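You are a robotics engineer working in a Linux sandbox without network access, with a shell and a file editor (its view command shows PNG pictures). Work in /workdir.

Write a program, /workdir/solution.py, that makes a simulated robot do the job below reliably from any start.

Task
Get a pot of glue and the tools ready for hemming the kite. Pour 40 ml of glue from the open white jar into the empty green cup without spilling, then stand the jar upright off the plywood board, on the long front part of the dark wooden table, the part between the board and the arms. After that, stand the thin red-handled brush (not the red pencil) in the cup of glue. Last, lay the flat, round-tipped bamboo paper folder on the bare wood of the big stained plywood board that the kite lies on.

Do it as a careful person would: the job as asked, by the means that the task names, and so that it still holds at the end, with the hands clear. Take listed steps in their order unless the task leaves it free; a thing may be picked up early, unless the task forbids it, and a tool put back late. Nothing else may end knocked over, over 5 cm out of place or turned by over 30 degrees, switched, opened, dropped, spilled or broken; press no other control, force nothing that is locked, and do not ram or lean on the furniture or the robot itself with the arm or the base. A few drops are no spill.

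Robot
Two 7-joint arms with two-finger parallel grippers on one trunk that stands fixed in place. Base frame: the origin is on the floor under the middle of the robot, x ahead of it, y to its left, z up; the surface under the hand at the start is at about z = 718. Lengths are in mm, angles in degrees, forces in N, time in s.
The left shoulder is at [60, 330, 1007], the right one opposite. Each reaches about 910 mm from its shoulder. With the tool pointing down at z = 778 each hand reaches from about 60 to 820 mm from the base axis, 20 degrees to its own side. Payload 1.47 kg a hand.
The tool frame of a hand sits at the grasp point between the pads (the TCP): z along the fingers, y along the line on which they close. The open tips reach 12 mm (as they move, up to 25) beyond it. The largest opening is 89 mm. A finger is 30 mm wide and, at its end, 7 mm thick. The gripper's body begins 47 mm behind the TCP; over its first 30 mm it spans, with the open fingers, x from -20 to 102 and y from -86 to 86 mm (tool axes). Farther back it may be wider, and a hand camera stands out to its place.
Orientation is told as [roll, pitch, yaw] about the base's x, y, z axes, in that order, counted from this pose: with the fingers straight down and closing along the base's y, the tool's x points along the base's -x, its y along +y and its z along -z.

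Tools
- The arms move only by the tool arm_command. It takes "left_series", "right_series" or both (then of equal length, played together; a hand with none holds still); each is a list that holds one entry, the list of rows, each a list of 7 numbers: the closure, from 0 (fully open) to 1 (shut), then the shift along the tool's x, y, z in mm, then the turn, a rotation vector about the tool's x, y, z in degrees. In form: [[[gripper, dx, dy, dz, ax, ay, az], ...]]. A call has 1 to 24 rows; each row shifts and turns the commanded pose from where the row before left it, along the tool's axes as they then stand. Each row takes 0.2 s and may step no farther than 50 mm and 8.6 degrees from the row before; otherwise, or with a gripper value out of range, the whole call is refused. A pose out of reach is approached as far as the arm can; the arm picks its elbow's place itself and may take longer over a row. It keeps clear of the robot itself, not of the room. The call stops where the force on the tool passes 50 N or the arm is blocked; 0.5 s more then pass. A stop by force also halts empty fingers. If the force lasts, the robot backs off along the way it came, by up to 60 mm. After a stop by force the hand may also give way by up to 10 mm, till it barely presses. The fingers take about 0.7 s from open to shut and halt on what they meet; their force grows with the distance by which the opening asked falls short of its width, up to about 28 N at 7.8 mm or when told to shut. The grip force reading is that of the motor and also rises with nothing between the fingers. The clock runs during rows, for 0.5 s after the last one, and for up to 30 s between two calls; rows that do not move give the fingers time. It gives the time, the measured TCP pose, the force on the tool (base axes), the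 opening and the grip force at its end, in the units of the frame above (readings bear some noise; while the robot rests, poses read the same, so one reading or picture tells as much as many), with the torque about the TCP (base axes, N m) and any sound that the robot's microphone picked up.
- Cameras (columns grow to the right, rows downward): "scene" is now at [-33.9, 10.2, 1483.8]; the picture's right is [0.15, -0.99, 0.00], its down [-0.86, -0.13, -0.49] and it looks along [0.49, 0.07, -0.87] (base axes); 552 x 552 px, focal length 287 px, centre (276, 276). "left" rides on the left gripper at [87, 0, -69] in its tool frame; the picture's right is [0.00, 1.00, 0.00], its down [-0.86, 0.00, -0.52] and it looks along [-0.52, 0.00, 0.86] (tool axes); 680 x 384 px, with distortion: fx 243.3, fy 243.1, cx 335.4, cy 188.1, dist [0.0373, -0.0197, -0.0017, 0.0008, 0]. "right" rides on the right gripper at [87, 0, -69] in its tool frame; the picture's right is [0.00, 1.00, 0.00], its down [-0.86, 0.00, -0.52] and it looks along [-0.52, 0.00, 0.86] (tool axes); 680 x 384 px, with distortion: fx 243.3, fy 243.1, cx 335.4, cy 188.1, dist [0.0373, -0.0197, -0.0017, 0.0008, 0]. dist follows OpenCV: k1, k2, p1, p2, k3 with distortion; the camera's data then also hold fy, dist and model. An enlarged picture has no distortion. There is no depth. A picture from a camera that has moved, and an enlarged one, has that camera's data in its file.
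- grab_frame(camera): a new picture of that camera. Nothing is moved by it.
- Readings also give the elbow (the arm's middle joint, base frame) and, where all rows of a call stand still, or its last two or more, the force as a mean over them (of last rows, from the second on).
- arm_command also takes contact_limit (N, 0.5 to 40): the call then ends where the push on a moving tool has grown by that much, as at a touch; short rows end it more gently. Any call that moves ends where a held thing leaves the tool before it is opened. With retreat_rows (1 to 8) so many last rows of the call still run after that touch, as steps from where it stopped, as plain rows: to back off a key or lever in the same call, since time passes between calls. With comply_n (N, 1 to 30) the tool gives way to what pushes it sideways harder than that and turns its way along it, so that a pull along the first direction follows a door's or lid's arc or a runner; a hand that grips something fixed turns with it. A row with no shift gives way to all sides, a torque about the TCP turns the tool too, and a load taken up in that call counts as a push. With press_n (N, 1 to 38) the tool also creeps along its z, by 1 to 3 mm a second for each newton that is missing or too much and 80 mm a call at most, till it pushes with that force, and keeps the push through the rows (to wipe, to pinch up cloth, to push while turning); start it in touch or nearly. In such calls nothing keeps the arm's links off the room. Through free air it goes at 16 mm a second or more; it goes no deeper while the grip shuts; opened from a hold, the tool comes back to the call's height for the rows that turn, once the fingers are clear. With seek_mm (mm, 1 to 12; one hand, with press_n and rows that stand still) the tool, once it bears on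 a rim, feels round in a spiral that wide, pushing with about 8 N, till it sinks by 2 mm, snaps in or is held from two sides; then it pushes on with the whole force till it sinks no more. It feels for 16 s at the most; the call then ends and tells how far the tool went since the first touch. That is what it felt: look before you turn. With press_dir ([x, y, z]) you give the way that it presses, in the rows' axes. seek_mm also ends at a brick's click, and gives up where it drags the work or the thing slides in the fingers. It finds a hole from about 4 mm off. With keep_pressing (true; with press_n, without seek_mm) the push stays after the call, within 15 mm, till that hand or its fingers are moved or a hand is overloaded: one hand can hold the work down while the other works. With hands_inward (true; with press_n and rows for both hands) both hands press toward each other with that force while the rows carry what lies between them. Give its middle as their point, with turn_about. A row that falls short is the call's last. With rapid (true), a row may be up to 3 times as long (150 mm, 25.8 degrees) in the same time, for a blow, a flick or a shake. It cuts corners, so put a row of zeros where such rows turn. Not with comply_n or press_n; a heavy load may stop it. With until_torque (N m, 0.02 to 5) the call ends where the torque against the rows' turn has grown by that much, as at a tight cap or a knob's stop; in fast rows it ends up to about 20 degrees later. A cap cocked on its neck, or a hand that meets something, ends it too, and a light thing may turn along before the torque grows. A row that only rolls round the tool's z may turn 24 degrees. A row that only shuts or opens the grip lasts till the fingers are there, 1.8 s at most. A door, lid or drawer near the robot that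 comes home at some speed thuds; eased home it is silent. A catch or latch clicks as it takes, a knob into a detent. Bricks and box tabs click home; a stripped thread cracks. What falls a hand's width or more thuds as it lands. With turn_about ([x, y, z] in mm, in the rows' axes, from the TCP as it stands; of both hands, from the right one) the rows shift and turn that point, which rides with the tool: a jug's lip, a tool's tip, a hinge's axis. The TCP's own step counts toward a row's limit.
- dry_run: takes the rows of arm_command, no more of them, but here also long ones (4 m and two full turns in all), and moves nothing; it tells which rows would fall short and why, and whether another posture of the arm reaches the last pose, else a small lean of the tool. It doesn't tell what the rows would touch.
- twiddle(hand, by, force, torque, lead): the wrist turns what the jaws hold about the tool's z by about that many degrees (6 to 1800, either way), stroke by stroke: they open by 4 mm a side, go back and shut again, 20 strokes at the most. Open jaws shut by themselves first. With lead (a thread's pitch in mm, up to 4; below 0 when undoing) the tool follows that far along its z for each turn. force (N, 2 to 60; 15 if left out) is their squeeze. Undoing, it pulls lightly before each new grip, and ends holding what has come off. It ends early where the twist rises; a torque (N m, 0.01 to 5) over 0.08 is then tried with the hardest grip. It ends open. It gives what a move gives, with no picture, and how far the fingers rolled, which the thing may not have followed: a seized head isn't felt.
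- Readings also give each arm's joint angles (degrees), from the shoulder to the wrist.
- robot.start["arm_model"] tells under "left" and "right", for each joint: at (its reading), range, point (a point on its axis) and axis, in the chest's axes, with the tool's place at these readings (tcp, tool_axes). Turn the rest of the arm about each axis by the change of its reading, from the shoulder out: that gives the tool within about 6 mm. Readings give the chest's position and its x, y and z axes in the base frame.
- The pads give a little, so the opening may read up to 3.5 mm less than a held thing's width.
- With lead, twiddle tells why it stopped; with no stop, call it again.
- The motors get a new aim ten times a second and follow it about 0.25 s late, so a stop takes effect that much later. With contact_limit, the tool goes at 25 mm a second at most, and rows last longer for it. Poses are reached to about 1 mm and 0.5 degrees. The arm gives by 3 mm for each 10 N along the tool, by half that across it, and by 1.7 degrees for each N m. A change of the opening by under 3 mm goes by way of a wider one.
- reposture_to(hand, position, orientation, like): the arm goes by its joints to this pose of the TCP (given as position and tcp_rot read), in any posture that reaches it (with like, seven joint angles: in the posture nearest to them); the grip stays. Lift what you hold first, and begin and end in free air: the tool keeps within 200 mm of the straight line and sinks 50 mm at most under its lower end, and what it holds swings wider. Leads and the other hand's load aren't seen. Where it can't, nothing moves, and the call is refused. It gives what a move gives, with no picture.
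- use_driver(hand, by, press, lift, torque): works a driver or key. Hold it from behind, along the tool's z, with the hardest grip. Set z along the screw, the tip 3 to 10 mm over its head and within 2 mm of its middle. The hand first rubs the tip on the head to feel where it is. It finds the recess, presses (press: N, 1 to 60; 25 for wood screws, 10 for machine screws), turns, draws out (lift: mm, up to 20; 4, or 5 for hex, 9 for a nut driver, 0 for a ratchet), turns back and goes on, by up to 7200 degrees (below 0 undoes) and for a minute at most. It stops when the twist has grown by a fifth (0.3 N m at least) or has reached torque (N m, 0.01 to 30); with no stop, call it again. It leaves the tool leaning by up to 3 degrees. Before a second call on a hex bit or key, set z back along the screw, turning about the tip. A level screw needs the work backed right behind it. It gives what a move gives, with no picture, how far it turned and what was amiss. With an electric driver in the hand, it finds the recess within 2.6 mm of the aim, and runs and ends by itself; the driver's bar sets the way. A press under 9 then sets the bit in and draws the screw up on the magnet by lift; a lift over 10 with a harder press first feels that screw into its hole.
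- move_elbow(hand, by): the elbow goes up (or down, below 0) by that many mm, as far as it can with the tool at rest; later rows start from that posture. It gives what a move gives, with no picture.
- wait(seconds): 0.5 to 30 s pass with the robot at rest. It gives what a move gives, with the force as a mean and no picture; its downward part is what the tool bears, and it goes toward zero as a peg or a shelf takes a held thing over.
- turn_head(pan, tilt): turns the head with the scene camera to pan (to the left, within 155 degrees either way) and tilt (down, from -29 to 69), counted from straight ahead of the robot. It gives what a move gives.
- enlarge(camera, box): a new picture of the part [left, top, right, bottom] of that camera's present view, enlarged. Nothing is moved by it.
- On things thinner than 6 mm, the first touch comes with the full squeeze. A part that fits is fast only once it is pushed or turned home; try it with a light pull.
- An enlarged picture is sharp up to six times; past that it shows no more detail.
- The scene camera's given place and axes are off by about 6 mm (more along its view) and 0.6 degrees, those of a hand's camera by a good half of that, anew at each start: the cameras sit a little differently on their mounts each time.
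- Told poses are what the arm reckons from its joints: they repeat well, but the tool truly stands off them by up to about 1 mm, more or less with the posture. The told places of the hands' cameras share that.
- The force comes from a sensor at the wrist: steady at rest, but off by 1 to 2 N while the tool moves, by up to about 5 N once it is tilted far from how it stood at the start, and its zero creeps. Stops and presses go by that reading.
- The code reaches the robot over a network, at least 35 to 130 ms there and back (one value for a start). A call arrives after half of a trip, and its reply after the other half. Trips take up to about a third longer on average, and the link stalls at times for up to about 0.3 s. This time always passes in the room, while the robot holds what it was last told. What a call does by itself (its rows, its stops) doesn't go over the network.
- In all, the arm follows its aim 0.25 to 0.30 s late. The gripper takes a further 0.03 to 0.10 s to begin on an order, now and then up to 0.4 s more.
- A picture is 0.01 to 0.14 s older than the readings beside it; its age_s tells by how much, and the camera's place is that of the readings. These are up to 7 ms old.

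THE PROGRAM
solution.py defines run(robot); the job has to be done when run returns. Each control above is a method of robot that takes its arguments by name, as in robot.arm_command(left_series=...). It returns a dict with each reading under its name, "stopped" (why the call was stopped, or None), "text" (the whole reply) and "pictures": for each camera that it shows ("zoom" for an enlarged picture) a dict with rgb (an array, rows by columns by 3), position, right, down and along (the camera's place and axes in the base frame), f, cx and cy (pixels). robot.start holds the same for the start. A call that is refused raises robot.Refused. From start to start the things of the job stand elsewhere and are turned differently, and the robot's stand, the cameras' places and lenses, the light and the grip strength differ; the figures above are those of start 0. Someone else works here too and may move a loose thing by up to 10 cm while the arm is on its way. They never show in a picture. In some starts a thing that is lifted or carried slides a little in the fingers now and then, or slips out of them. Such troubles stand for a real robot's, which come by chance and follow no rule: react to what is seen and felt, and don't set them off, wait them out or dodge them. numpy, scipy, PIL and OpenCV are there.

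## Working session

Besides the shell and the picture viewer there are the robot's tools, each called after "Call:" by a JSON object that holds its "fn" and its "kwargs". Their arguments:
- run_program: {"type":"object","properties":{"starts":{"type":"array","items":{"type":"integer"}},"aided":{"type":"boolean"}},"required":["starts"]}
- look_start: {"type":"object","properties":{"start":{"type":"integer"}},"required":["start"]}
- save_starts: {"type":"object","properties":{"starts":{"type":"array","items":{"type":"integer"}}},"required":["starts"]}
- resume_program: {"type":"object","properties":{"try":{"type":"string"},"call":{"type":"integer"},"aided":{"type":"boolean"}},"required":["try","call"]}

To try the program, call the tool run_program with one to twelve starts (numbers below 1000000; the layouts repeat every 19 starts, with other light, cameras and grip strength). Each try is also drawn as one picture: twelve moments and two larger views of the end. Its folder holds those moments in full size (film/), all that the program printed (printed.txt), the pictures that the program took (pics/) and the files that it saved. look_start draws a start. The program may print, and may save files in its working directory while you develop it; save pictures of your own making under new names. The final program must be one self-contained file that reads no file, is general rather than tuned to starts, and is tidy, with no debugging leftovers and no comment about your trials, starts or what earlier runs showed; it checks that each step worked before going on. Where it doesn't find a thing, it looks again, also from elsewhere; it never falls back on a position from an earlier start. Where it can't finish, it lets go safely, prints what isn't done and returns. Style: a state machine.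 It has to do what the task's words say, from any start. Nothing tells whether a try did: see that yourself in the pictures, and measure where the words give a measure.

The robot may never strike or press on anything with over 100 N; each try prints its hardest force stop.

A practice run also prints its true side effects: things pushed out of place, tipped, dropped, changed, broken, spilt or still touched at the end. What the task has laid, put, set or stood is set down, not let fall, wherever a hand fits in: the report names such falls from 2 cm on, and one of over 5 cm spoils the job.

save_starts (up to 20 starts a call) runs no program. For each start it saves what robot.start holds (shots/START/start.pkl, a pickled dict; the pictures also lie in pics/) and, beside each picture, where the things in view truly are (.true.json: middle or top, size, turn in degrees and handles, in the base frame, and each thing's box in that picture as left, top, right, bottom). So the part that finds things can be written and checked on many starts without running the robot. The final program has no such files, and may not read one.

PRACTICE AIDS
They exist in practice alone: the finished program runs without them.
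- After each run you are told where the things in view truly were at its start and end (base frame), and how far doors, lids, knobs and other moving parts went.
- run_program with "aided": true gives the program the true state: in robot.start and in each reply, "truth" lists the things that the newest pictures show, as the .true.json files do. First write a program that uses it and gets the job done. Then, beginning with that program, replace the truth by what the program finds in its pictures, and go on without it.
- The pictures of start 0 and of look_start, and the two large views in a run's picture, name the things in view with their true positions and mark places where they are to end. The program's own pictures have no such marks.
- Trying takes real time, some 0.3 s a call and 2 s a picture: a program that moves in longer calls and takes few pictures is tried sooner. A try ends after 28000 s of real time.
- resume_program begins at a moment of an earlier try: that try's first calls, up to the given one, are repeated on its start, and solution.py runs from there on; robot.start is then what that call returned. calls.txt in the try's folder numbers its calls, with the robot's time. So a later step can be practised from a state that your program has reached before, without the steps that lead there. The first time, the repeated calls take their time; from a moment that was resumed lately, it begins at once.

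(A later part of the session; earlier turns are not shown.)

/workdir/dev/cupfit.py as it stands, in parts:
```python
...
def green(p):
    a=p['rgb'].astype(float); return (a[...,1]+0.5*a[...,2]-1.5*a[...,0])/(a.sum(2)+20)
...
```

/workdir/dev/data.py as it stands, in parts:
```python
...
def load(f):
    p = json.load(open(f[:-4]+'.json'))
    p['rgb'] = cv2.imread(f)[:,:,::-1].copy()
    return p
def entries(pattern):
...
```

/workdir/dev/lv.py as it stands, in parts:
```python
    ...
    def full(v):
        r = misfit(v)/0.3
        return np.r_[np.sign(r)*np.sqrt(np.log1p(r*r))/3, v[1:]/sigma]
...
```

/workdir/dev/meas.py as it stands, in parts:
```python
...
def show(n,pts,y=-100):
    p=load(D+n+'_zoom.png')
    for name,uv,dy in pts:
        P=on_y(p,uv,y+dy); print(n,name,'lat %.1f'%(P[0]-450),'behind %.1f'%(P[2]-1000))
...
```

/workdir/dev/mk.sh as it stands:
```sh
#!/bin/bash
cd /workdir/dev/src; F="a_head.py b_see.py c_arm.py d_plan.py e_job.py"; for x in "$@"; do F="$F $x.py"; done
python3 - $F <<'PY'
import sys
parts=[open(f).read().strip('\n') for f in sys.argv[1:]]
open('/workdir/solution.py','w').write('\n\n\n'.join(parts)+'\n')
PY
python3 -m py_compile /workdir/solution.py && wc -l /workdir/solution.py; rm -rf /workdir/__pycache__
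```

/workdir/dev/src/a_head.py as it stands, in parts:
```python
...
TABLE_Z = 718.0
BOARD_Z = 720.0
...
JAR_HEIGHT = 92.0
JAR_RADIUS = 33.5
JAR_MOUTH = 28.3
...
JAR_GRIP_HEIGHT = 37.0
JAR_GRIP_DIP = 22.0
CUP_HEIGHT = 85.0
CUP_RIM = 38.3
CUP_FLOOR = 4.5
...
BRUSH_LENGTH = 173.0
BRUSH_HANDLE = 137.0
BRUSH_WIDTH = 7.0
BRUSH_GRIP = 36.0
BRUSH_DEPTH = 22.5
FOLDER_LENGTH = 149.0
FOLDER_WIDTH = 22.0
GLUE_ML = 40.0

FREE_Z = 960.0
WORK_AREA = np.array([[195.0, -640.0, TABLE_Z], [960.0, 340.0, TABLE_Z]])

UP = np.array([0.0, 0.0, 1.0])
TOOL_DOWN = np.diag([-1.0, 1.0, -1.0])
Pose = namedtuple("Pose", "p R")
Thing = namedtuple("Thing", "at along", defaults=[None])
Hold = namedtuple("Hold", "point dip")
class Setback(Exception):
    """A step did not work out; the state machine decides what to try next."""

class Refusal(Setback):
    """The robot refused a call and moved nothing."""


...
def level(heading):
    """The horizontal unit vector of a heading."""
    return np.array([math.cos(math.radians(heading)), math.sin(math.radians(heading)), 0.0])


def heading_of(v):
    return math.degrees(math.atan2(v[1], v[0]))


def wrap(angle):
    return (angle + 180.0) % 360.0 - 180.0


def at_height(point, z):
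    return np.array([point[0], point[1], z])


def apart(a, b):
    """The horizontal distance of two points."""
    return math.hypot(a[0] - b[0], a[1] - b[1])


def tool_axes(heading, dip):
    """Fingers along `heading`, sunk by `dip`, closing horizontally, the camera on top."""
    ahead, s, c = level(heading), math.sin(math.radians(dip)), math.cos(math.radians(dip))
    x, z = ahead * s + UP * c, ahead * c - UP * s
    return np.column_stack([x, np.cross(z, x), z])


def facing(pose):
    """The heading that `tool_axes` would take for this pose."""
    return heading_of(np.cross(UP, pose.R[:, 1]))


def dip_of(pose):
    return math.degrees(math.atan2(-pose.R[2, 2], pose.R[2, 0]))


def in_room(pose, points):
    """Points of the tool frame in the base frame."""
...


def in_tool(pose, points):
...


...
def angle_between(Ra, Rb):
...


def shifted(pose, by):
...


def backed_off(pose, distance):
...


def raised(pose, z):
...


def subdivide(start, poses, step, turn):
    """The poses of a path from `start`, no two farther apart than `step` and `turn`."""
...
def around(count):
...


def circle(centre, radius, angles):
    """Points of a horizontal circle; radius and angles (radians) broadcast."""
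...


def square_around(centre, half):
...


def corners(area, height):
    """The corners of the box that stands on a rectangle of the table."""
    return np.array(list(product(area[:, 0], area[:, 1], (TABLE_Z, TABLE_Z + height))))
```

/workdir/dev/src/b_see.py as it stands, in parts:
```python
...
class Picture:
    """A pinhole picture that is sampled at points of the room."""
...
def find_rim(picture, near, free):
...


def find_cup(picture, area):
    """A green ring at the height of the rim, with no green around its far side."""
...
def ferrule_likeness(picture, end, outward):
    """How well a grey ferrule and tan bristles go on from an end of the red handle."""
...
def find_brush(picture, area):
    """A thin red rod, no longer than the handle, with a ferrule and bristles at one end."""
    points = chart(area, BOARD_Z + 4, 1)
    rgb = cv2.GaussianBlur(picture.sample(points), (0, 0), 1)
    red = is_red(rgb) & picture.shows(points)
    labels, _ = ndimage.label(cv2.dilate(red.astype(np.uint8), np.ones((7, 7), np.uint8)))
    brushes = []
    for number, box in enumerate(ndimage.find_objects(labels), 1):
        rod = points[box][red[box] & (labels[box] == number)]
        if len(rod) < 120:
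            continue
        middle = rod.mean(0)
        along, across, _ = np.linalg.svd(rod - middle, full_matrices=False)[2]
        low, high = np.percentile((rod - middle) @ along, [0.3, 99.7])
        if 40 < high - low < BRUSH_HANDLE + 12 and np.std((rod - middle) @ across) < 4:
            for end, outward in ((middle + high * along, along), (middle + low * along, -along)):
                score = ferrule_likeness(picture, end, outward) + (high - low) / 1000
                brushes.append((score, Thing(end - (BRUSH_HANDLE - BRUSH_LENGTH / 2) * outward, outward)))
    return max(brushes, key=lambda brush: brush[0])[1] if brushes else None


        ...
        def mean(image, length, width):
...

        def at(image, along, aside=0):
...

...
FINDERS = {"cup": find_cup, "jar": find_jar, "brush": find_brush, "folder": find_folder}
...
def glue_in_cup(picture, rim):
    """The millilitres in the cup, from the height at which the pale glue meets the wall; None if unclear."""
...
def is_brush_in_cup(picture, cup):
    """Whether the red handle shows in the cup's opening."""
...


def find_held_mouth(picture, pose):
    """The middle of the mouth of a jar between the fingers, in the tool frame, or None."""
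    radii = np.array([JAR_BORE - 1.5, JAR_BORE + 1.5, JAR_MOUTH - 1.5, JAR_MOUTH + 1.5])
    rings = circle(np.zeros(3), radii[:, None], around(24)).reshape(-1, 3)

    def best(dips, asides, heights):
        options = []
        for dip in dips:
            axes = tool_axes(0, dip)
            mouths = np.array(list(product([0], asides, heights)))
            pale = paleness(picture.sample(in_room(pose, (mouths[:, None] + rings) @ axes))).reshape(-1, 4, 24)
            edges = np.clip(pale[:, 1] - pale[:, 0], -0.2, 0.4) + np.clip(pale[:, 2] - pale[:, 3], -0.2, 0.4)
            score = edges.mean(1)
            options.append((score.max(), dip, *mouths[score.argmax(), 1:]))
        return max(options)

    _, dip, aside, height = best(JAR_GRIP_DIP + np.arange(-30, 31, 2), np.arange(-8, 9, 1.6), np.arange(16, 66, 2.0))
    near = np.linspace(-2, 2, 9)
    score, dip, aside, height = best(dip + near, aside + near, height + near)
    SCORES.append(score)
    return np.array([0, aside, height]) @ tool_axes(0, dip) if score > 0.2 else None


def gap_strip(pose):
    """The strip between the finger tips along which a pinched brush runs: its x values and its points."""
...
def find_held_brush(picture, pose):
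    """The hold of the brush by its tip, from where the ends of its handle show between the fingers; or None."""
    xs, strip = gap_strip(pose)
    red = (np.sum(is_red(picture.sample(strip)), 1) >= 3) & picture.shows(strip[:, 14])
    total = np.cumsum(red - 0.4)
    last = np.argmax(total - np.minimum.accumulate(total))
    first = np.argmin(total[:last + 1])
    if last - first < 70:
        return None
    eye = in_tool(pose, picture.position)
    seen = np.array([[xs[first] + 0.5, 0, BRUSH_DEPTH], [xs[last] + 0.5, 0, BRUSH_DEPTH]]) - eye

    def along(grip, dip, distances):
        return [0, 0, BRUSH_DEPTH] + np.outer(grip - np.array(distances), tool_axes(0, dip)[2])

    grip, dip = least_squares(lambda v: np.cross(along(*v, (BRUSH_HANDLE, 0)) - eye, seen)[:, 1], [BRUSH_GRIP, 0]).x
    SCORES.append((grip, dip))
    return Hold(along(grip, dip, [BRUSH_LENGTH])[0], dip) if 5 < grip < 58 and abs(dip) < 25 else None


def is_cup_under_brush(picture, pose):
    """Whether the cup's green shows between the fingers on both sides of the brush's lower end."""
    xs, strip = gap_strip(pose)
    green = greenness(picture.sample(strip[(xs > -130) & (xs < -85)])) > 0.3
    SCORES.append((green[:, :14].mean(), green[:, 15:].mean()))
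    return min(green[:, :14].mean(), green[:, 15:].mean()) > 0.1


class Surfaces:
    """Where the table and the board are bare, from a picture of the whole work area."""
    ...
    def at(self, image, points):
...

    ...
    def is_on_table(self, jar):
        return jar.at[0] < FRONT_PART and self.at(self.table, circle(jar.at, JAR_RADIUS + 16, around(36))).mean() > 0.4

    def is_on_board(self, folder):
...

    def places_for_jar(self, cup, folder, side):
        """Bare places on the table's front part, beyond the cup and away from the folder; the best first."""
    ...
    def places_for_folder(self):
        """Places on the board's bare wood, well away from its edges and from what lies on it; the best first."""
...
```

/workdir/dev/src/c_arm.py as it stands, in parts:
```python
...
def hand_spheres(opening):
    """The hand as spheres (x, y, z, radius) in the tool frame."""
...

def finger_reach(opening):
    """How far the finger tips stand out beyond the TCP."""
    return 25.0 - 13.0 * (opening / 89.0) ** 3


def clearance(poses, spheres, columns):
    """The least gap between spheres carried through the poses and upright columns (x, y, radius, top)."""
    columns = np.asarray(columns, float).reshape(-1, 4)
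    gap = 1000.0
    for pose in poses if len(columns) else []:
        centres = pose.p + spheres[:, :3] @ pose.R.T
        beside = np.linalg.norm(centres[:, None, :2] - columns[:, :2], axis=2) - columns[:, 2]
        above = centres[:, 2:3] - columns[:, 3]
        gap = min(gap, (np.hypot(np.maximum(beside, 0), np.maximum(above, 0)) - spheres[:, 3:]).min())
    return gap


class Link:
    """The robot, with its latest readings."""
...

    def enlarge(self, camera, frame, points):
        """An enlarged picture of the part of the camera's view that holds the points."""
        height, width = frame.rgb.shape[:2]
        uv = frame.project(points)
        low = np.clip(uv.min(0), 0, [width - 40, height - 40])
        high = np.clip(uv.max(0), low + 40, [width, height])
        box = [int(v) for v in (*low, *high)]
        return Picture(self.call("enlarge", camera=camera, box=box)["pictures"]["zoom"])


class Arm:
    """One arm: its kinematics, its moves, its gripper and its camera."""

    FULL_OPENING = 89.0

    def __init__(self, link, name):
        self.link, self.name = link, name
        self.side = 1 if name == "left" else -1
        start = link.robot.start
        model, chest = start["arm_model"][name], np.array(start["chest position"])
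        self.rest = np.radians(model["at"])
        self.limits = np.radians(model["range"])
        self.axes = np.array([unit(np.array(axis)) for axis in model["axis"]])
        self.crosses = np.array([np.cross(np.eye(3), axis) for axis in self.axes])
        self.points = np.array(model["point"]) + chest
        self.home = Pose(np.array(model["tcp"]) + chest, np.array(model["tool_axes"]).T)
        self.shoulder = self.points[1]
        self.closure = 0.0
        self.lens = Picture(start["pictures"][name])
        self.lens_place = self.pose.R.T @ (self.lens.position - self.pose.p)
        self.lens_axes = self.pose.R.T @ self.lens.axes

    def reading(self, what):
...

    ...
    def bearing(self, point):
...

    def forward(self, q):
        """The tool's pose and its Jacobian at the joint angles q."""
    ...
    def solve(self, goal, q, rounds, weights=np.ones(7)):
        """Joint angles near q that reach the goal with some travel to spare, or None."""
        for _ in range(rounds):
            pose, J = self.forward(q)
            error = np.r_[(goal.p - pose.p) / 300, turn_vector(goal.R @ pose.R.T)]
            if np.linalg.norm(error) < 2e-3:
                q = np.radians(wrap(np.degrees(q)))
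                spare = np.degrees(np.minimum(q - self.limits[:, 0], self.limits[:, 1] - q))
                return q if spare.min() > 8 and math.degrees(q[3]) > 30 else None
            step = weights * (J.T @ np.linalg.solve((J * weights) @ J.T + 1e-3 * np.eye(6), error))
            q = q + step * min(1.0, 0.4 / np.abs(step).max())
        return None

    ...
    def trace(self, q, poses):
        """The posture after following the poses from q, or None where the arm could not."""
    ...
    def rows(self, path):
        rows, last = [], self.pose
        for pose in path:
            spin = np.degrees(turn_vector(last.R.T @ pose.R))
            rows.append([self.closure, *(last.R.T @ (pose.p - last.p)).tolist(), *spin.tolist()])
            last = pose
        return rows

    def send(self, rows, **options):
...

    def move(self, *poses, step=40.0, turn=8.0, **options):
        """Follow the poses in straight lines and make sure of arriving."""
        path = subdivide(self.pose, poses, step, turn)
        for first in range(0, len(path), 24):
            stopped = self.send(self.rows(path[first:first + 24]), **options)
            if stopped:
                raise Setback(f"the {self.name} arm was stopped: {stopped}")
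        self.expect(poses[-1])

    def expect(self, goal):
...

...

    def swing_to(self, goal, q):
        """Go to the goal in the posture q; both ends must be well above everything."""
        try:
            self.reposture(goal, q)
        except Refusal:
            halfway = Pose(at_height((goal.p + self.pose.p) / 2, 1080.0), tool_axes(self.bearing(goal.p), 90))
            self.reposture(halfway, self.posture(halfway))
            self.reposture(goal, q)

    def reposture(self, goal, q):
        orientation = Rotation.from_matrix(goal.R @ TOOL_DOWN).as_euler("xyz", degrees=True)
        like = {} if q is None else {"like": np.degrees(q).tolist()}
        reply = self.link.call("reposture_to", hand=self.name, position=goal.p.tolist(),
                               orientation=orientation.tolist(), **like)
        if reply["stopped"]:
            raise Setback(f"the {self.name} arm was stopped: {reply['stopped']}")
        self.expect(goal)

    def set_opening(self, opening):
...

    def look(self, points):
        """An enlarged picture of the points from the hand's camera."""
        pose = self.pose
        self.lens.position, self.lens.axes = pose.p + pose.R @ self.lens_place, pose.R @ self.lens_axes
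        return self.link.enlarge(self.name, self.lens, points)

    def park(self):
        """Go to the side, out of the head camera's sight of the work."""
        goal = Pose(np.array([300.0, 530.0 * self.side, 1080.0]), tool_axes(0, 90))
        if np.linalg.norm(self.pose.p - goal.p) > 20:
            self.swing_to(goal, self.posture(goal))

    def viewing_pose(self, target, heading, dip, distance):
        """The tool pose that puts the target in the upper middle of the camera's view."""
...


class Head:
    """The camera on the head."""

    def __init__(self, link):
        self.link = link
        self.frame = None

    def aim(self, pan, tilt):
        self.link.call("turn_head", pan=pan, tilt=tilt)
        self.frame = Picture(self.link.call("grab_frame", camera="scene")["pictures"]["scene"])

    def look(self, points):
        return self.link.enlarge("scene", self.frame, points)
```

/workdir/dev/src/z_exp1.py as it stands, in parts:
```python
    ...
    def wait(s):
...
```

```bash
cd /workdir; python3 - <<'EOF'
p='/workdir/dev/src/a_head.py'; s=open(p).read()
s=s.replace('''class Refusal(Setback):
    """The robot refused a call and moved nothing."""
''','''class Blocked(Setback):
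    """A move could not be carried out, so another route should be tried."""


class Refusal(Blocked):
    """The robot refused a call and moved nothing."""
''')
s=s.replace('''FREE_Z = 960.0
WORK_AREA = np.array([[195.0, -640.0, TABLE_Z], [960.0, 340.0, TABLE_Z]])
''','''FREE_Z = 960.0
CARRY_HEIGHT = 42.0
WORK_AREA = np.array([[195.0, -640.0, TABLE_Z], [960.0, 380.0, TABLE_Z]])
''')
s=s.replace('''def corners(area, height):''','''def quarters(area):
    """Four overlapping parts of a rectangle."""
    size = area[1] - area[0]
    return [area[0] + size * [[x, y, 0], [x + 0.6, y + 0.6, 0]] for x, y in product((0, 0.4), repeat=2)]


def corners(area, height):''')
open(p,'w').write(s)

p='/workdir/dev/src/b_see.py'; s=open(p).read()
s=s.replace("    SCORES.append(score)\n","").replace("    SCORES.append((grip, dip))\n","").replace("    SCORES.append((green[:, :14].mean(), green[:, 15:].mean()))\n","")
s=s.replace("if score > 0.2 else None\n\n\ndef gap_strip","if score > 0.35 else None\n\n\ndef gap_strip")
s=s.replace('''                score = ferrule_likeness(picture, end, outward) + (high - low) / 1000
                brushes.append((score, Thing(end - (BRUSH_HANDLE - BRUSH_LENGTH / 2) * outward, outward)))
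''','''                likeness = ferrule_likeness(picture, end, outward)
                if likeness > 0.05:
                    brush = Thing(end - (BRUSH_HANDLE - BRUSH_LENGTH / 2) * outward, outward)
                    brushes.append((likeness + (high - low) / 1000, brush))
''')
s=s.replace("around(36))).mean() > 0.4","around(36))).mean() > 0.3")
open(p,'w').write(s)

p='/workdir/dev/src/c_arm.py'; s=open(p).read()
s=s.replace('''def finger_reach(opening):''','''def rod_spheres(one_end, other_end, radius):
    return np.column_stack([np.linspace(one_end, other_end, 10), np.full(10, radius)])


def finger_reach(opening):''')
s=s.replace('''    """The least gap between spheres carried through the poses and upright columns (x, y, radius, top)."""
    columns = np.asarray(columns, float).reshape(-1, 4)
    gap = 1000.0
    for pose in poses if len(columns) else []:
        centres = pose.p + spheres[:, :3] @ pose.R.T
''','''    """The least gap between spheres carried through the poses and upright columns (x, y, radius, top)."""
    columns, gap = np.array(columns, float), math.inf
    for pose in subdivide(poses[0], poses, 20, 10):
        centres = in_room(pose, spheres[:, :3])
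''')
s=s.replace('''    def enlarge(self, camera''','''    def wait(self, seconds):
        self.call("wait", seconds=seconds)

    def enlarge(self, camera''')
s=s.replace('''    FULL_OPENING = 89.0
''','''    FULL_OPENING = 89.0
    SPARE_TRAVEL = np.radians([8, 8, 8, 2, 8, 8, 8])
''')
s=s.replace('''                spare = np.degrees(np.minimum(q - self.limits[:, 0], self.limits[:, 1] - q))
                return q if spare.min() > 8 and math.degrees(q[3]) > 30 else None
''','''                spare = np.minimum(q - self.limits[:, 0], self.limits[:, 1] - q)
                return q if np.all(spare > self.SPARE_TRAVEL) and math.degrees(q[3]) > 30 else None
''')
s=s.replace("self.lens_place = self.pose.R.T @ (self.lens.position - self.pose.p)","self.lens_place = in_tool(self.pose, self.lens.position)")
s=s.replace("*(last.R.T @ (pose.p - last.p)).tolist()","*in_tool(last, pose.p).tolist()")
a=s.index("    def move(self"); b=s.index("    def swing_to")
s=s[:a]+'''    def can_follow(self, poses):
        """Ask the robot whether the arm reaches all of the poses from where it is."""
        reply = self.link.call("dry_run", **{f"{self.name}_series": [self.rows(poses)]})
        return not any("would fall short" in name for name in reply)

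    def follow(self, poses, step, turn, options):
        path = subdivide(self.pose, poses, step, turn)
        for first in range(0, len(path), 24):
            stopped = self.send(self.rows(path[first:first + 24]), **options)
            if stopped:
                raise Blocked(f"the {self.name} arm was stopped: {stopped}")

    def is_at(self, goal, distance, angle):
        return np.linalg.norm(self.pose.p - goal.p) < distance and angle_between(self.pose.R, goal.R) < angle

    def move(self, *poses, step=40.0, turn=8.0, **options):
        """Follow the poses in straight lines and make sure of arriving."""
        self.follow(poses, step, turn, options)
        if self.is_at(poses[-1], 20, 8) and not self.is_at(poses[-1], 5, 2.5):
            self.follow(poses[-1:], 5, 2, options)
        if not self.is_at(poses[-1], 6, 3):
            raise Blocked(f"the {self.name} arm fell short of its goal")

    def touch_down(self, z, slack):
        """Creep down until the tool meets something, which has to happen within `slack` of the height z."""
        for _ in range(2):
            goal = raised(self.pose, z - slack - 4)
            path = subdivide(self.pose, [goal], max(1.0, (self.pose.p[2] - goal.p[2]) / 24), 8)
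            if not self.send(self.rows(path), contact_limit=3.5):
                raise Setback(f"the {self.name} hand did not meet the surface")
            if self.pose.p[2] < z + slack:
                return
        raise Blocked(f"the {self.name} hand met something above the surface")

'''+s[b:]
s=s.replace('''            raise Setback(f"the {self.name} arm was stopped: {reply['stopped']}")
        self.expect(goal)
''','''            raise Blocked(f"the {self.name} arm was stopped: {reply['stopped']}")
        if not self.is_at(goal, 15, 6):
            raise Blocked(f"the {self.name} arm fell short of its goal")
''')
s=s.replace("pose.p + pose.R @ self.lens_place, pose.R","in_room(pose, self.lens_place), pose.R")
s=s.replace("np.array([300.0, 530.0 * self.side, 1080.0])","np.array([400.0, 670.0 * self.side, 1080.0])")
a=s.index("class Head")
s=s[:a]+'''class Head:
    """The camera on the head; `correction` is added to its told place."""

    def __init__(self, link):
        self.link = link
        self.frame = None
        self.correction = np.zeros(3)

    def aim(self, point):
        eye = Picture(self.link.robot.start["pictures"]["scene"]).position
        tilt = math.degrees(math.atan2(eye[2] - point[2], apart(point, eye)))
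        self.link.call("turn_head", pan=heading_of(point - eye), tilt=tilt)
        self.frame = Picture(self.link.call("grab_frame", camera="scene")["pictures"]["scene"])

    def look(self, points):
        picture = self.link.enlarge("scene", self.frame, points - self.correction)
        picture.position += self.correction
        return picture
'''
open(p,'w').write(s)
EOF
cat > dev/src/d_plan.py <<'EOF'
# ---------------------------------------------------------------- planning

Route = namedtuple("Route", "arm poses first_posture last_posture")


def route(arm, poses, posture=None):
    """The poses as a route if the arm can follow them, from the posture given or from one that suits."""
    first = arm.posture(poses[0]) if posture is None else posture
    last = arm.trace(first, poses)
    return None if last is None else Route(arm, poses, first, last)


def held_pose(hold, place, heading, tilt):
    """The tool pose that puts the held point at the place, the held thing tilted forward."""
    R = tool_axes(heading, hold.dip + tilt)
    return Pose(place - R @ hold.point, R)


def sideways(arm, point, angle):
    """The heading that turns from the arm's line of reach toward the other arm."""
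    return arm.bearing(point) - arm.side * angle


def take_routes(arms, postures, approaches, opening, columns, onward):
    """Ways to a grasp from which the thing can be carried on; roomy ones come first."""
    spheres = hand_spheres(opening)
    options = [(clearance(poses, spheres, columns), arm, posture, poses)
               for rank in zip(*map(approaches, arms)) for arm, posture, poses in zip(arms, postures, rank)]
    for gap, arm, posture, poses in sorted(options, key=lambda option: -min(option[0] // 8, 3)):
        found = route(arm, poses, posture) if gap > 4 else None
        if found and any(onward(arm, found.last_posture, poses[-1])):
            yield found


def glides(start, goal, lift):
    """Paths from one pose to another, `lift` higher than both: straight or bent, turning either way round."""
    across = level(heading_of(goal.p - start.p) + 90)
    turn = wrap(facing(goal) - facing(start))
    for bend, spin in product((0, 90, -90, 180, -180, 280, -280), (turn, turn - math.copysign(360, turn))):
        yield [Pose(start.p + k * (goal.p - start.p) + bend * math.sin(math.pi * k) * across + lift * UP,
                    tool_axes(facing(start) + k * spin, dip_of(start) + k * (dip_of(goal) - dip_of(start))))
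               for k in np.linspace(0, 1, 9)]


def carry_routes(arm, posture, start, endings, spheres, columns):
    """Ways to carry a flat thing to one of the endings, which are lists of poses; low ones come first."""
    gap = min(30, clearance([start], spheres, columns) - 2)
    for lift, ending in product((0, 90, 170), endings):
        if clearance(ending[:1], spheres, columns) > gap and route(arm, ending):
            for glide in glides(start, ending[0], lift):
                if clearance([start, *glide, ending[0]], spheres, columns) > gap:
                    yield route(arm, glide + ending, posture)


def jar_hold(mouth):
    """The hold of the jar by the middle of its mouth, given in the tool frame; its axis runs through the TCP."""
    return Hold(mouth, math.degrees(math.atan2(-mouth[2], mouth[0])))


def lip_of(hold):
    return Hold(hold.point + JAR_MOUTH * tool_axes(0, hold.dip)[0], hold.dip)


GRIPPED_MOUTH = (JAR_HEIGHT - JAR_GRIP_HEIGHT) * tool_axes(0, JAR_GRIP_DIP)[2]


def jar_approaches(arm, jar):
    for angle in (35, 50, 20, 65, 80, 5, 95, -30, -50):
        heading = sideways(arm, jar.at, angle)
        grasp = Pose(jar.at + JAR_GRIP_HEIGHT * UP, tool_axes(heading, JAR_GRIP_DIP))
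        lookout = shifted(raised(grasp, FREE_Z), -170 * level(heading))
        yield [lookout, backed_off(grasp, 85), backed_off(grasp, 52), grasp]


def lip_height(tilt):
    """How high above the table the lip has to be for the jar's side to clear the cup."""
    return CUP_HEIGHT + np.interp(tilt, [0, 30, 50, 60, 70, 80, 90], [115, 100, 64, 47, 36, 28, 23])


def pour_pose(hold, cup, heading, tilt, higher=0.0, behind=0.0):
    """The tilted jar with its lip over the middle of the cup."""
    lip = cup.at + (lip_height(tilt) + higher) * UP + (3 - behind) * level(heading)
    return held_pose(lip_of(hold), lip, heading, tilt)


def pour_routes(arm, posture, start, hold, cup):
    """Upright to above the cup, tilted so far that the camera sees the cup past the jar, and on to pouring."""
    for angle in (75, 90, 60, 105, 45):
        heading = sideways(arm, cup.at, angle)
        approach = [pour_pose(hold, cup, heading, tilt, higher, 25) for tilt, higher in ((0, 15), (30, 20), (55, 50))]
        pouring = [pour_pose(hold, cup, heading, tilt) for tilt in (62, 80, 95, 108)]
        yield route(arm, [start, *approach, *pouring], posture)


def jar_down_routes(arm, hold, places, columns):
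    spheres = hand_spheres(Arm.FULL_OPENING)
    for place, turn in product(places, (0, -20, 20, -40, 40)):
        down = held_pose(hold, place + JAR_HEIGHT * UP, facing(arm.pose) + turn, 0)
        back = backed_off(down, 85)
        poses = [raised(down, arm.pose.p[2]), down, back, raised(back, FREE_Z)]
        if clearance(poses, spheres, columns) > 35:
            yield route(arm, poses, arm.joints)


def flat_approach(point, heading, dip, opening):
    """From above until the finger tips stand on the surface on either side of the point."""
    R = tool_axes(heading, dip)
    tips = at_height(point, TABLE_Z + 1 + 8 * abs(math.cos(math.radians(dip))))
    grasp = Pose(tips - finger_reach(opening) * R[:, 2], R)
    return [raised(grasp, FREE_Z), shifted(grasp, 45 * UP), grasp]


def brush_approaches(brush, opening):
    point = brush.at - (BRUSH_LENGTH / 2 - BRUSH_GRIP) * brush.along
    return [flat_approach(point, heading_of(-brush.along), dip, opening) for dip in (90, 102, 78)]


def brush_hold(grasp):
    """The hold of the brush by its tip, as it lies under the grasp."""
    dip = dip_of(grasp) - 90
    return Hold(BRUSH_DEPTH * UP + (BRUSH_GRIP - BRUSH_LENGTH) * tool_axes(0, dip)[2], dip)


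def brush_poses(hold, cup, heading, stages):
    """The poses for stages given as the tip's offset from the cup, its height, and the brush's lean."""
    return [held_pose(hold, cup.at + ahead * level(heading) + z * UP, heading, lean) for ahead, z, lean in stages]


BRUSH_TO_LOOKOUT = ((-330, CARRY_HEIGHT + 5, 90), (-230, 60, 50))
BRUSH_TO_RIM = ((-120, CUP_HEIGHT + 35, 28), (-2, CUP_HEIGHT + 30, 14))
BRUSH_TO_FLOOR = ((-8, 40, 19), (-14, CUP_FLOOR + 5, 26))


def brush_routes(arm, posture, start, hold, cup, folder, columns):
    """Ways into the cup, which is the first column; those that lean the handle away from the folder come first."""
    def crowding(heading):
        return max(0.0, 170 - apart(cup.at + 70 * level(heading), folder.at)) if folder else 0.0

    rod = rod_spheres(hold.point, hold.point + BRUSH_LENGTH * tool_axes(0, hold.dip)[2], BRUSH_WIDTH)
    spheres, endings = np.vstack([hand_spheres(BRUSH_WIDTH), rod]), []
    for heading in sorted((sideways(arm, cup.at, angle) for angle in (70, 85, 55, 100, 40, -60, -80)), key=crowding):
        poses = brush_poses(hold, cup, heading, BRUSH_TO_LOOKOUT + BRUSH_TO_RIM + BRUSH_TO_FLOOR)
        if clearance(poses[1:], spheres, columns[1:]) > 15:
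            raise_by = max(0.0, 30 - clearance(poses[:2], spheres, columns[1:]))
            endings.append([shifted(poses[0], raise_by * UP), *poses[1:], backed_off(poses[-1], 70)])
    return carry_routes(arm, posture, start, endings, spheres, columns)


def folder_approaches(folder, opening):
    return [flat_approach(folder.at + shift * folder.along, heading_of(way * folder.along), dip, opening)
            for dip, shift, way in product((90, 70), (0, 25, -25, 45, -45), (1, -1))]


def folder_hold(grasp, folder):
    """The hold of the folder by the middle of its underside."""
    return Hold(in_tool(grasp, at_height(folder.at, TABLE_Z + 1)), dip_of(grasp))


def folder_routes(arm, posture, start, hold, places, columns):
    half = (FOLDER_LENGTH / 2 - 8) * tool_axes(0, hold.dip)[0]
    rod = rod_spheres(hold.point - half, hold.point + half, FOLDER_WIDTH / 2 + 2)
    spheres, endings = np.vstack([hand_spheres(50), rod]), []
    for place in places:
        headings = (heading_of(place.along), heading_of(-place.along))
        for heading in sorted(headings, key=lambda heading: abs(wrap(heading - facing(start)))):
            down = held_pose(hold, place.at, heading, 0)
            poses = [shifted(down, CARRY_HEIGHT * UP), down, raised(down, FREE_Z)]
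            if clearance(poses[1:], spheres, columns) > 25:
                endings.append(poses)
    return carry_routes(arm, posture, start, endings, spheres, columns)
EOF
cat > dev/src/e_job.py <<'EOF'
# ---------------------------------------------------------------- the job

class State(Enum):
    SURVEY = auto()
    TAKE_JAR = auto()
    BRING_JAR = auto()
    POUR = auto()
    CHECK_LEVEL = auto()
    SET_JAR_DOWN = auto()
    TAKE_BRUSH = auto()
    BRING_BRUSH = auto()
    STAND_BRUSH = auto()
    TAKE_FOLDER = auto()
    LAY_FOLDER = auto()
    RECOVER = auto()
    GIVE_UP = auto()
    DONE = auto()


Step = namedtuple("Step", "words take carry")
STEPS = {
    "glue": Step("pour the glue into the cup", State.TAKE_JAR, State.BRING_JAR),
    "jar": Step("stand the jar on the table", State.TAKE_JAR, State.SET_JAR_DOWN),
    "brush": Step("stand the brush in the cup", State.TAKE_BRUSH, State.BRING_BRUSH),
    "folder": Step("lay the folder on the board", State.TAKE_FOLDER, State.LAY_FOLDER),
}


class Job:
    """The state machine: each state is a method that returns the next state."""

    TRIES = 16
    HELD_WIDTHS = {"jar": (50, 73), "brush": (2, 11), "folder": (15, 27)}
    OPENINGS = {"jar": Arm.FULL_OPENING, "brush": 38, "folder": 50}
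    DRY_TILT, FIRST_TILT, LAST_TILT = 62, 78, 112
    ML_PER_DEGREE = 4.5

    def __init__(self, robot):
        self.link = Link(robot)
        self.head = Head(self.link)
        self.arms = [Arm(self.link, "right"), Arm(self.link, "left")]
        self.arm = self.arms[0]
        self.state = State.SURVEY
        self.done = dict.fromkeys(STEPS, False)
        self.tries, self.blocks = Counter(), Counter()
        self.things, self.surfaces = {}, None
        self.held = self.hold = self.grasp = self.mouth_error = None
        self.heading, self.tilt, self.glue = 0.0, 0.0, 0.0
        self.lean = level(0)

    @property
    def step(self):
        return next((name for name in STEPS if not self.done[name]), None)

    def run(self):
        while self.state is not State.DONE:
            if self.tries[self.step] > self.TRIES:
                self.state = State.GIVE_UP
            try:
                self.state = getattr(self, self.state.name.lower())()
            except Setback as setback:
                print(f"{self.state.name}: {setback}")
                self.tries[self.step] += 1
                self.blocks[self.state] += isinstance(setback, Blocked)
                self.state = State.RECOVER

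    # ---- looking

    def glimpse(self, name, overview):
        """Find a thing in the overview and then in a closer picture from the head; or None."""
        rough = FINDERS[name](overview, WORK_AREA)
        if rough is None:
            return None
        area = square_around(rough.at, 130)
        return FINDERS[name](self.head.look(corners(area, 100)), area)

    def other_views(self):
        """Pictures of the work area part by part: from the head, then from a free hand above it."""
        for area in quarters(WORK_AREA):
            yield self.head.look(corners(area, 100)), area
        for area, arm in product(quarters(WORK_AREA), self.arms):
            middle = area.mean(0)
            pose = arm.viewing_pose(middle, arm.bearing(middle), 70, 400)
            if not (self.held and arm is self.arm) and arm.posture(pose) is not None:
                arm.swing_to(pose, arm.posture(pose))
                picture = arm.look(corners(area, 100))
                arm.park()
                yield picture, area

    def locate(self, name, overview):
        findings = (FINDERS[name](picture, area) for picture, area in self.other_views())
        thing = self.glimpse(name, overview) or next(filter(None, findings), None)
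        if thing is None:
            raise Setback(f"the {name} was not found")
        self.things[name] = thing
        return thing

    def confirm(self, name, reach, others=()):
        """Find a thing again with the hand's camera, and the others too where they show."""
        area = square_around(self.things[name].at, reach + 100)
        picture = self.arm.look(corners(area, 100))
        seen = FINDERS[name](picture, area)
        if seen is None or apart(seen.at, self.things[name].at) > reach:
            raise Setback(f"the {name} is not where it was")
        self.things[name] = seen
        for other in others:
            near = FINDERS[other](picture, square_around(self.things[other].at, 35))
            self.things[other] = near or self.things[other]
        return seen

    def align_head(self, cup):
        """Correct the head camera's place by the cup, which the hand has just seen from close by."""
        area = square_around(cup.at, 70)
        seen = find_cup(self.head.look(corners(area, 100)), area)
        if seen and apart(seen.at, cup.at) < 40:
            self.head.correction += cup.at - seen.at

    def survey(self):
        """Look over the table with the arms out of the way, check what is done and choose what comes next."""
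        for arm in self.arms:
            arm.park()
        self.head.aim(WORK_AREA.mean(0))
        overview = self.head.look(corners(WORK_AREA, 100))
        self.surfaces = Surfaces(overview)
        cup, jar = self.locate("cup", overview), self.locate("jar", overview)
        self.done["jar"] = self.done["jar"] and self.surfaces.is_on_table(jar)
        if self.done["glue"]:
            self.done["brush"] = is_brush_in_cup(self.head.look(corners(square_around(cup.at, 60), 150)), cup)
        if self.step == "brush":
            self.locate("brush", overview)
        if self.step in ("folder", None):
            folder = self.locate("folder", overview)
            self.done["folder"] = self.done["folder"] and self.surfaces.is_on_board(folder)
        else:
            self.things["folder"] = self.glimpse("folder", overview)
        if self.step is None:
            print(f"All done; the cup holds about {self.glue:.0f} ml of glue.")
            return State.DONE
        self.tries[self.step] += 1
        return STEPS[self.step].take

    # ---- choosing a way

    def columns(self, with_jar=True):
        """What stands up from the table, as upright columns; the cup comes first."""
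        cup, jar = self.things["cup"].at, self.things["jar"].at
        columns = [(*cup[:2], CUP_RIM, TABLE_Z + CUP_HEIGHT)] + self.surfaces.columns()
        if with_jar:
            columns.append((*jar[:2], JAR_RADIUS, BOARD_Z + JAR_HEIGHT))
        if self.done["brush"]:
            columns += [(*(cup + out * self.lean)[:2], 0.3 * out, TABLE_Z + 50 + 1.25 * out) for out in (40, 60, 80)]
        return columns

    def pick(self, routes, from_here):
        """The best route, or a later one if moves of this state were blocked before; or None."""
        usable = (found for found in routes if found and (not from_here or found.arm.can_follow(found.poses)))
        best = list(islice(usable, 1 + self.blocks[self.state]))
        return best[self.blocks[self.state] % len(best)] if best else None

    def choose(self, routes, from_here=True):
        found = self.pick(routes, from_here)
        if found is None:
            raise Setback("no way was found")
        return found

    # ---- taking and holding

    def is_holding(self, name):
        low, high = self.HELD_WIDTHS[name]
        return self.arm.closure == 1 and low < self.arm.opening < high

    def check_hold(self):
        if not self.is_holding(self.held):
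            raise Setback(f"the {self.held} has left the fingers")

    def grip(self, name):
        self.arm.set_opening(0)
        if not self.is_holding(name):
            raise Setback(f"the fingers did not close on the {name}")
        self.grasp = self.arm.pose

    def lift(self, name, height):
        self.held = name
        self.arm.move(shifted(self.grasp, 15 * UP), step=5)
        self.check_hold()
        self.arm.move(shifted(self.grasp, height * UP), step=15)
        self.check_hold()

    def let_go(self):
        self.arm.set_opening(self.OPENINGS[self.held])
        self.held = None

    def plan_from_above(self, name, approaches, onward):
        """Bring an open hand over the thing and plan the grasp from what that hand sees."""
        def routes(arms, postures):
            return take_routes(arms, postures, approaches, self.OPENINGS[name], self.columns(name != "jar"), onward)

        for _ in range(2):
            found = self.choose(routes(self.arms, [None, None]), from_here=False)
            if found.arm is not self.arm:
                self.arm.park()
            self.arm = found.arm
            self.arm.swing_to(found.poses[0], found.first_posture)
            self.arm.set_opening(self.OPENINGS[name])
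            self.confirm(name, 120, [other for other in ("cup", "jar") if other != name])
            found = self.pick(routes([self.arm], [self.arm.joints]), from_here=True)
            if found:
                return found.poses
        raise Blocked(f"the {name} cannot be reached")

    def close_in(self, name, approaches, onward):
        """Come near the thing in stages, making sure at each that it is still there; give the grasp."""
        lookout, *stages, grasp = self.plan_from_above(name, approaches, onward)
        planned = seen = self.things[name]
        self.arm.move(lookout, shifted(stages[0], 30 * UP))
        for stage in stages:
            self.arm.move(shifted(stage, seen.at - planned.at), step=15, contact_limit=4)
            seen = self.confirm(name, 14)
            agreement = 1.0 if name == "jar" else seen.along @ planned.along
            if (abs(agreement) if name == "folder" else agreement) < 0.97:
                raise Setback(f"the {name} has turned")
        return shifted(grasp, seen.at - planned.at)

    def pick_up_flat(self, name, width, approaches, onward):
        """Feel for the surface beside a flat thing, pinch it and lift it a little."""
        arm_opening = self.OPENINGS[name]
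        grasp = self.close_in(name, lambda arm: approaches(self.things[name], arm_opening), onward)
        self.arm.move(shifted(grasp, 15 * UP), step=15)
        self.arm.touch_down(grasp.p[2], 7)
        self.arm.move(shifted(self.arm.pose, (finger_reach(width) - finger_reach(arm_opening) + 1.2) * UP))
        self.grip(name)
        self.lift(name, CARRY_HEIGHT)

    # ---- the glue

    def see_mouth(self):
        pose = self.arm.pose
        box = np.array(list(product((25, 65), (-42, 42), (-55, 25))))
        mouth = find_held_mouth(self.arm.look(in_room(pose, box)), pose)
        if mouth is None:
            raise Setback("the jar's mouth does not show between the fingers")
        return mouth

    def watch_jar(self):
        """Make sure that the jar is held, and follow it if it has slid or turned in the fingers."""
        self.check_hold()
        mouth = self.see_mouth() - self.mouth_error
        if np.linalg.norm(mouth - self.hold.point) > 5.5:
            self.hold = jar_hold(mouth)
            self.tilt -= 3

    def take_jar(self):
        self.hold = jar_hold(GRIPPED_MOUTH)
        grasp = self.close_in(
            "jar", lambda arm: jar_approaches(arm, self.things["jar"]),
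            lambda arm, posture, grasp: pour_routes(arm, posture, shifted(grasp, 130 * UP), self.hold, self.things["cup"]))
        self.arm.move(grasp, step=10, contact_limit=4)
        self.grip("jar")
        self.mouth_error = self.see_mouth() - GRIPPED_MOUTH
        if np.linalg.norm(self.mouth_error) > 14:
            raise Setback("the jar does not stand in the middle of the fingers")
        self.lift("jar", 130)
        return STEPS[self.step].carry

    def tilt_jar(self, *tilts, turn, higher=0.0):
        poses = [pour_pose(self.hold, self.things["cup"], self.heading, tilt, higher) for tilt in tilts]
        self.arm.move(*poses, step=20, turn=turn)

    def read_level(self):
        """Measure the glue in the cup, which must still stand under the jar; tell whether the level showed."""
        expected = self.things["cup"].at + CUP_HEIGHT * UP
        picture = self.arm.look(circle(expected, CUP_RIM + 10, around(12)))
        rim = find_rim(picture, expected, True)
        if rim is None or apart(rim, expected) > 13:
            raise Setback("the cup is not where it was")
        glue = glue_in_cup(picture, rim)
        if glue is not None:
            self.glue = glue
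        return glue is not None

    def bring_jar(self):
        arm = self.arm
        self.watch_jar()
        approach = self.choose(pour_routes(arm, arm.joints, arm.pose, self.hold, self.things["cup"])).poses[1:4]
        self.heading = facing(approach[-1])
        arm.move(approach[0], step=25, turn=5)
        self.watch_jar()
        arm.move(*[pour_pose(self.hold, self.things["cup"], self.heading, tilt, higher, 25)
                   for tilt, higher in ((30, 20), (55, 50))], step=25, turn=5)
        self.watch_jar()
        self.confirm("cup", 120)
        self.tilt_jar(self.DRY_TILT, turn=4, higher=50)
        self.confirm("cup", 20)
        self.tilt_jar(self.DRY_TILT, turn=4)
        self.watch_jar()
        self.confirm("cup", 12)
        self.read_level()
        self.tilt = max(self.FIRST_TILT, self.tilt) - 6
        return State.POUR if self.glue < GLUE_ML - 3 else State.CHECK_LEVEL

    def pour(self):
        """Tilt a little farther, by less as the amount is neared, and let the glue run."""
        lead_in = [tilt for tilt in (70, 80) if dip_of(self.arm.pose) - self.hold.dip + 2 < tilt < self.tilt]
        if lead_in:
            self.tilt_jar(*lead_in, turn=4)
        self.tilt += float(np.clip((GLUE_ML + 2 - self.glue) / self.ML_PER_DEGREE, 1, 6))
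        self.tilt_jar(self.tilt, turn=1.5)
        self.link.wait(np.interp(self.glue, [0, 20], [1.0, 2.5]))
        self.watch_jar()
        more = self.read_level() and self.glue < GLUE_ML and self.tilt < self.LAST_TILT
        return State.POUR if more else State.CHECK_LEVEL

    def check_level(self):
        """Stop the flow and measure the glue at rest."""
        tilt = dip_of(self.arm.pose) - self.hold.dip
        self.tilt_jar(*[back for back in (80, 70) if back < tilt], self.DRY_TILT, turn=4)
        self.link.wait(1.5)
        if not self.read_level():
            raise Setback("the level of the glue does not show")
        if self.glue < GLUE_ML - 3:
            if self.tilt < self.LAST_TILT:
                return State.POUR
            print("The jar gives no more glue.")
            return State.GIVE_UP
        self.done["glue"] = True
        self.right_jar()
        self.link.wait(1.5)
        return State.SET_JAR_DOWN

    def right_jar(self):
        """Bring the jar upright with its lip staying over the same spot, so that drips follow the rest."""
        pose = self.arm.pose
        tilt = dip_of(pose) - self.hold.dip
        lip = in_room(pose, lip_of(self.hold).point)
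        higher = max(0.0, lip[2] - TABLE_Z - lip_height(tilt))
        spot = Thing(at_height(lip, TABLE_Z))
        if tilt > 8:
            self.arm.move(*[pour_pose(self.hold, spot, facing(pose), back, max(higher, 15 * (back < 60)))
                            for back in (80, 62, 50, 30, 0) if back < tilt - 2], step=25, turn=5)

    def set_jar_down(self):
        arm = self.arm
        self.watch_jar()
        places = self.surfaces.places_for_jar(self.things["cup"], self.things["folder"], arm.side)
        above, down, _, _ = self.choose(jar_down_routes(arm, self.hold, places, self.columns(with_jar=False))).poses
        mouth = in_room(down, self.hold.point)
        arm.move(above, step=25, turn=5)
        for height in (45, 20):
            self.watch_jar()
            down = held_pose(self.hold, mouth, facing(above), 0)
            arm.move(shifted(down, height * UP), step=15, turn=4)
        self.check_hold()
        arm.touch_down(down.p[2], 12)
        self.check_hold()
        self.let_go()
        self.done["jar"] = True
        arm.move(backed_off(arm.pose, 85), step=15)
        arm.move(raised(arm.pose, FREE_Z))
        return State.SURVEY

    # ---- the brush

    def brush_routes(self, arm, posture, start, hold):
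        return brush_routes(arm, posture, start, hold, self.things["cup"], self.things["folder"], self.columns())

    def watch_brush(self):
        """Make sure that the brush is held and measure how; give the picture."""
        self.check_hold()
        pose = self.arm.pose
        picture = self.arm.look(in_room(pose, list(product((75, -200), (-40, 40), [BRUSH_DEPTH]))))
        hold = find_held_brush(picture, pose)
        if hold is None:
            raise Setback("the brush does not lie well in the fingers")
        self.hold = hold
        return picture

    def take_brush(self):
        self.pick_up_flat("brush", BRUSH_WIDTH, brush_approaches, lambda arm, posture, grasp: self.brush_routes(
            arm, posture, shifted(grasp, CARRY_HEIGHT * UP), brush_hold(grasp)))
        return State.BRING_BRUSH

    def bring_brush(self):
        arm = self.arm
        try:
            self.watch_brush()
        except Setback:
            if self.is_holding("brush"):
                self.put_back()
            raise
        poses = self.choose(self.brush_routes(arm, arm.joints, arm.pose, self.hold)).poses
        self.heading = facing(poses[-1])
        arm.move(*poses[:-5], step=25, turn=7)
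        self.check_hold()
        self.align_head(self.confirm("cup", 120))
        return State.STAND_BRUSH

    def stand_brush(self):
        arm = self.arm

        def poses(stages):
            return brush_poses(self.hold, self.things["cup"], self.heading, stages)

        self.watch_brush()
        arm.move(*poses(BRUSH_TO_RIM), step=25, turn=6)
        if not is_cup_under_brush(self.watch_brush(), arm.pose):
            raise Setback("the cup is not under the brush")
        self.lean = level(self.heading)
        arm.move(*poses(BRUSH_TO_RIM[-1:] + BRUSH_TO_FLOOR), step=8, contact_limit=4)
        self.check_hold()
        self.let_go()
        arm.move(backed_off(arm.pose, 70), step=15)
        arm.move(raised(arm.pose, FREE_Z))
        return State.SURVEY

    # ---- the folder

    def take_folder(self):
        places = self.surfaces.places_for_folder()
        self.pick_up_flat("folder", FOLDER_WIDTH, folder_approaches, lambda arm, posture, grasp: folder_routes(
            arm, posture, shifted(grasp, CARRY_HEIGHT * UP), folder_hold(grasp, self.things["folder"]), places,
            self.columns()))
        self.hold = folder_hold(self.grasp, self.things["folder"])
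        return State.LAY_FOLDER

    def lay_folder(self):
        arm = self.arm
        routes = folder_routes(arm, arm.joints, arm.pose, self.hold, self.surfaces.places_for_folder(), self.columns())
        *glide, down, away = self.choose(routes).poses
        arm.move(*glide, shifted(down, 14 * UP), step=25, turn=7)
        self.check_hold()
        arm.touch_down(down.p[2], 8)
        self.check_hold()
        arm.move(shifted(arm.pose, 0.7 * UP))
        self.let_go()
        self.done["folder"] = True
        arm.move(shifted(arm.pose, 30 * UP), step=10)
        arm.move(away)
        return State.SURVEY

    # ---- when something goes wrong

    def withdraw(self):
        """Bring the hand, with what it still holds, up into free air."""
        arm = self.arm
        if self.held and not self.is_holding(self.held):
            self.held = None
        if self.held == "jar":
            self.right_jar()
        if not self.held and arm.closure == 1 and arm.opening > 1.5:
            arm.set_opening(min(Arm.FULL_OPENING, arm.opening + 30))
        if not self.held and arm.pose.p[2] < FREE_Z - 50:
            arm.move(backed_off(arm.pose, 50), step=15)
        if arm.pose.p[2] < FREE_Z - 5:
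            arm.move(raised(arm.pose, FREE_Z), step=20)

    def recover(self):
        arm = self.arm
        self.withdraw()
        if not self.held:
            return State.SURVEY
        if self.step in ("glue", "brush"):
            if apart(arm.pose.p, self.things["cup"].at) < 150:
                arm.move(shifted(arm.pose, -150 * level(facing(arm.pose))), step=25)
            self.locate("cup", self.head.look(corners(WORK_AREA, 100)))
        return STEPS[self.step].carry

    def put_back(self):
        """Set the held thing down where it was taken from and let go of it."""
        arm = self.arm
        if not arm.is_at(shifted(self.grasp, CARRY_HEIGHT * UP), 10, 5):
            self.withdraw()
            paths = glides(arm.pose, raised(self.grasp, FREE_Z), 0)
            arm.move(*self.choose(route(arm, path, arm.joints) for path in paths).poses, step=25, turn=6)
        arm.move(shifted(self.grasp, 35 * UP), step=20)
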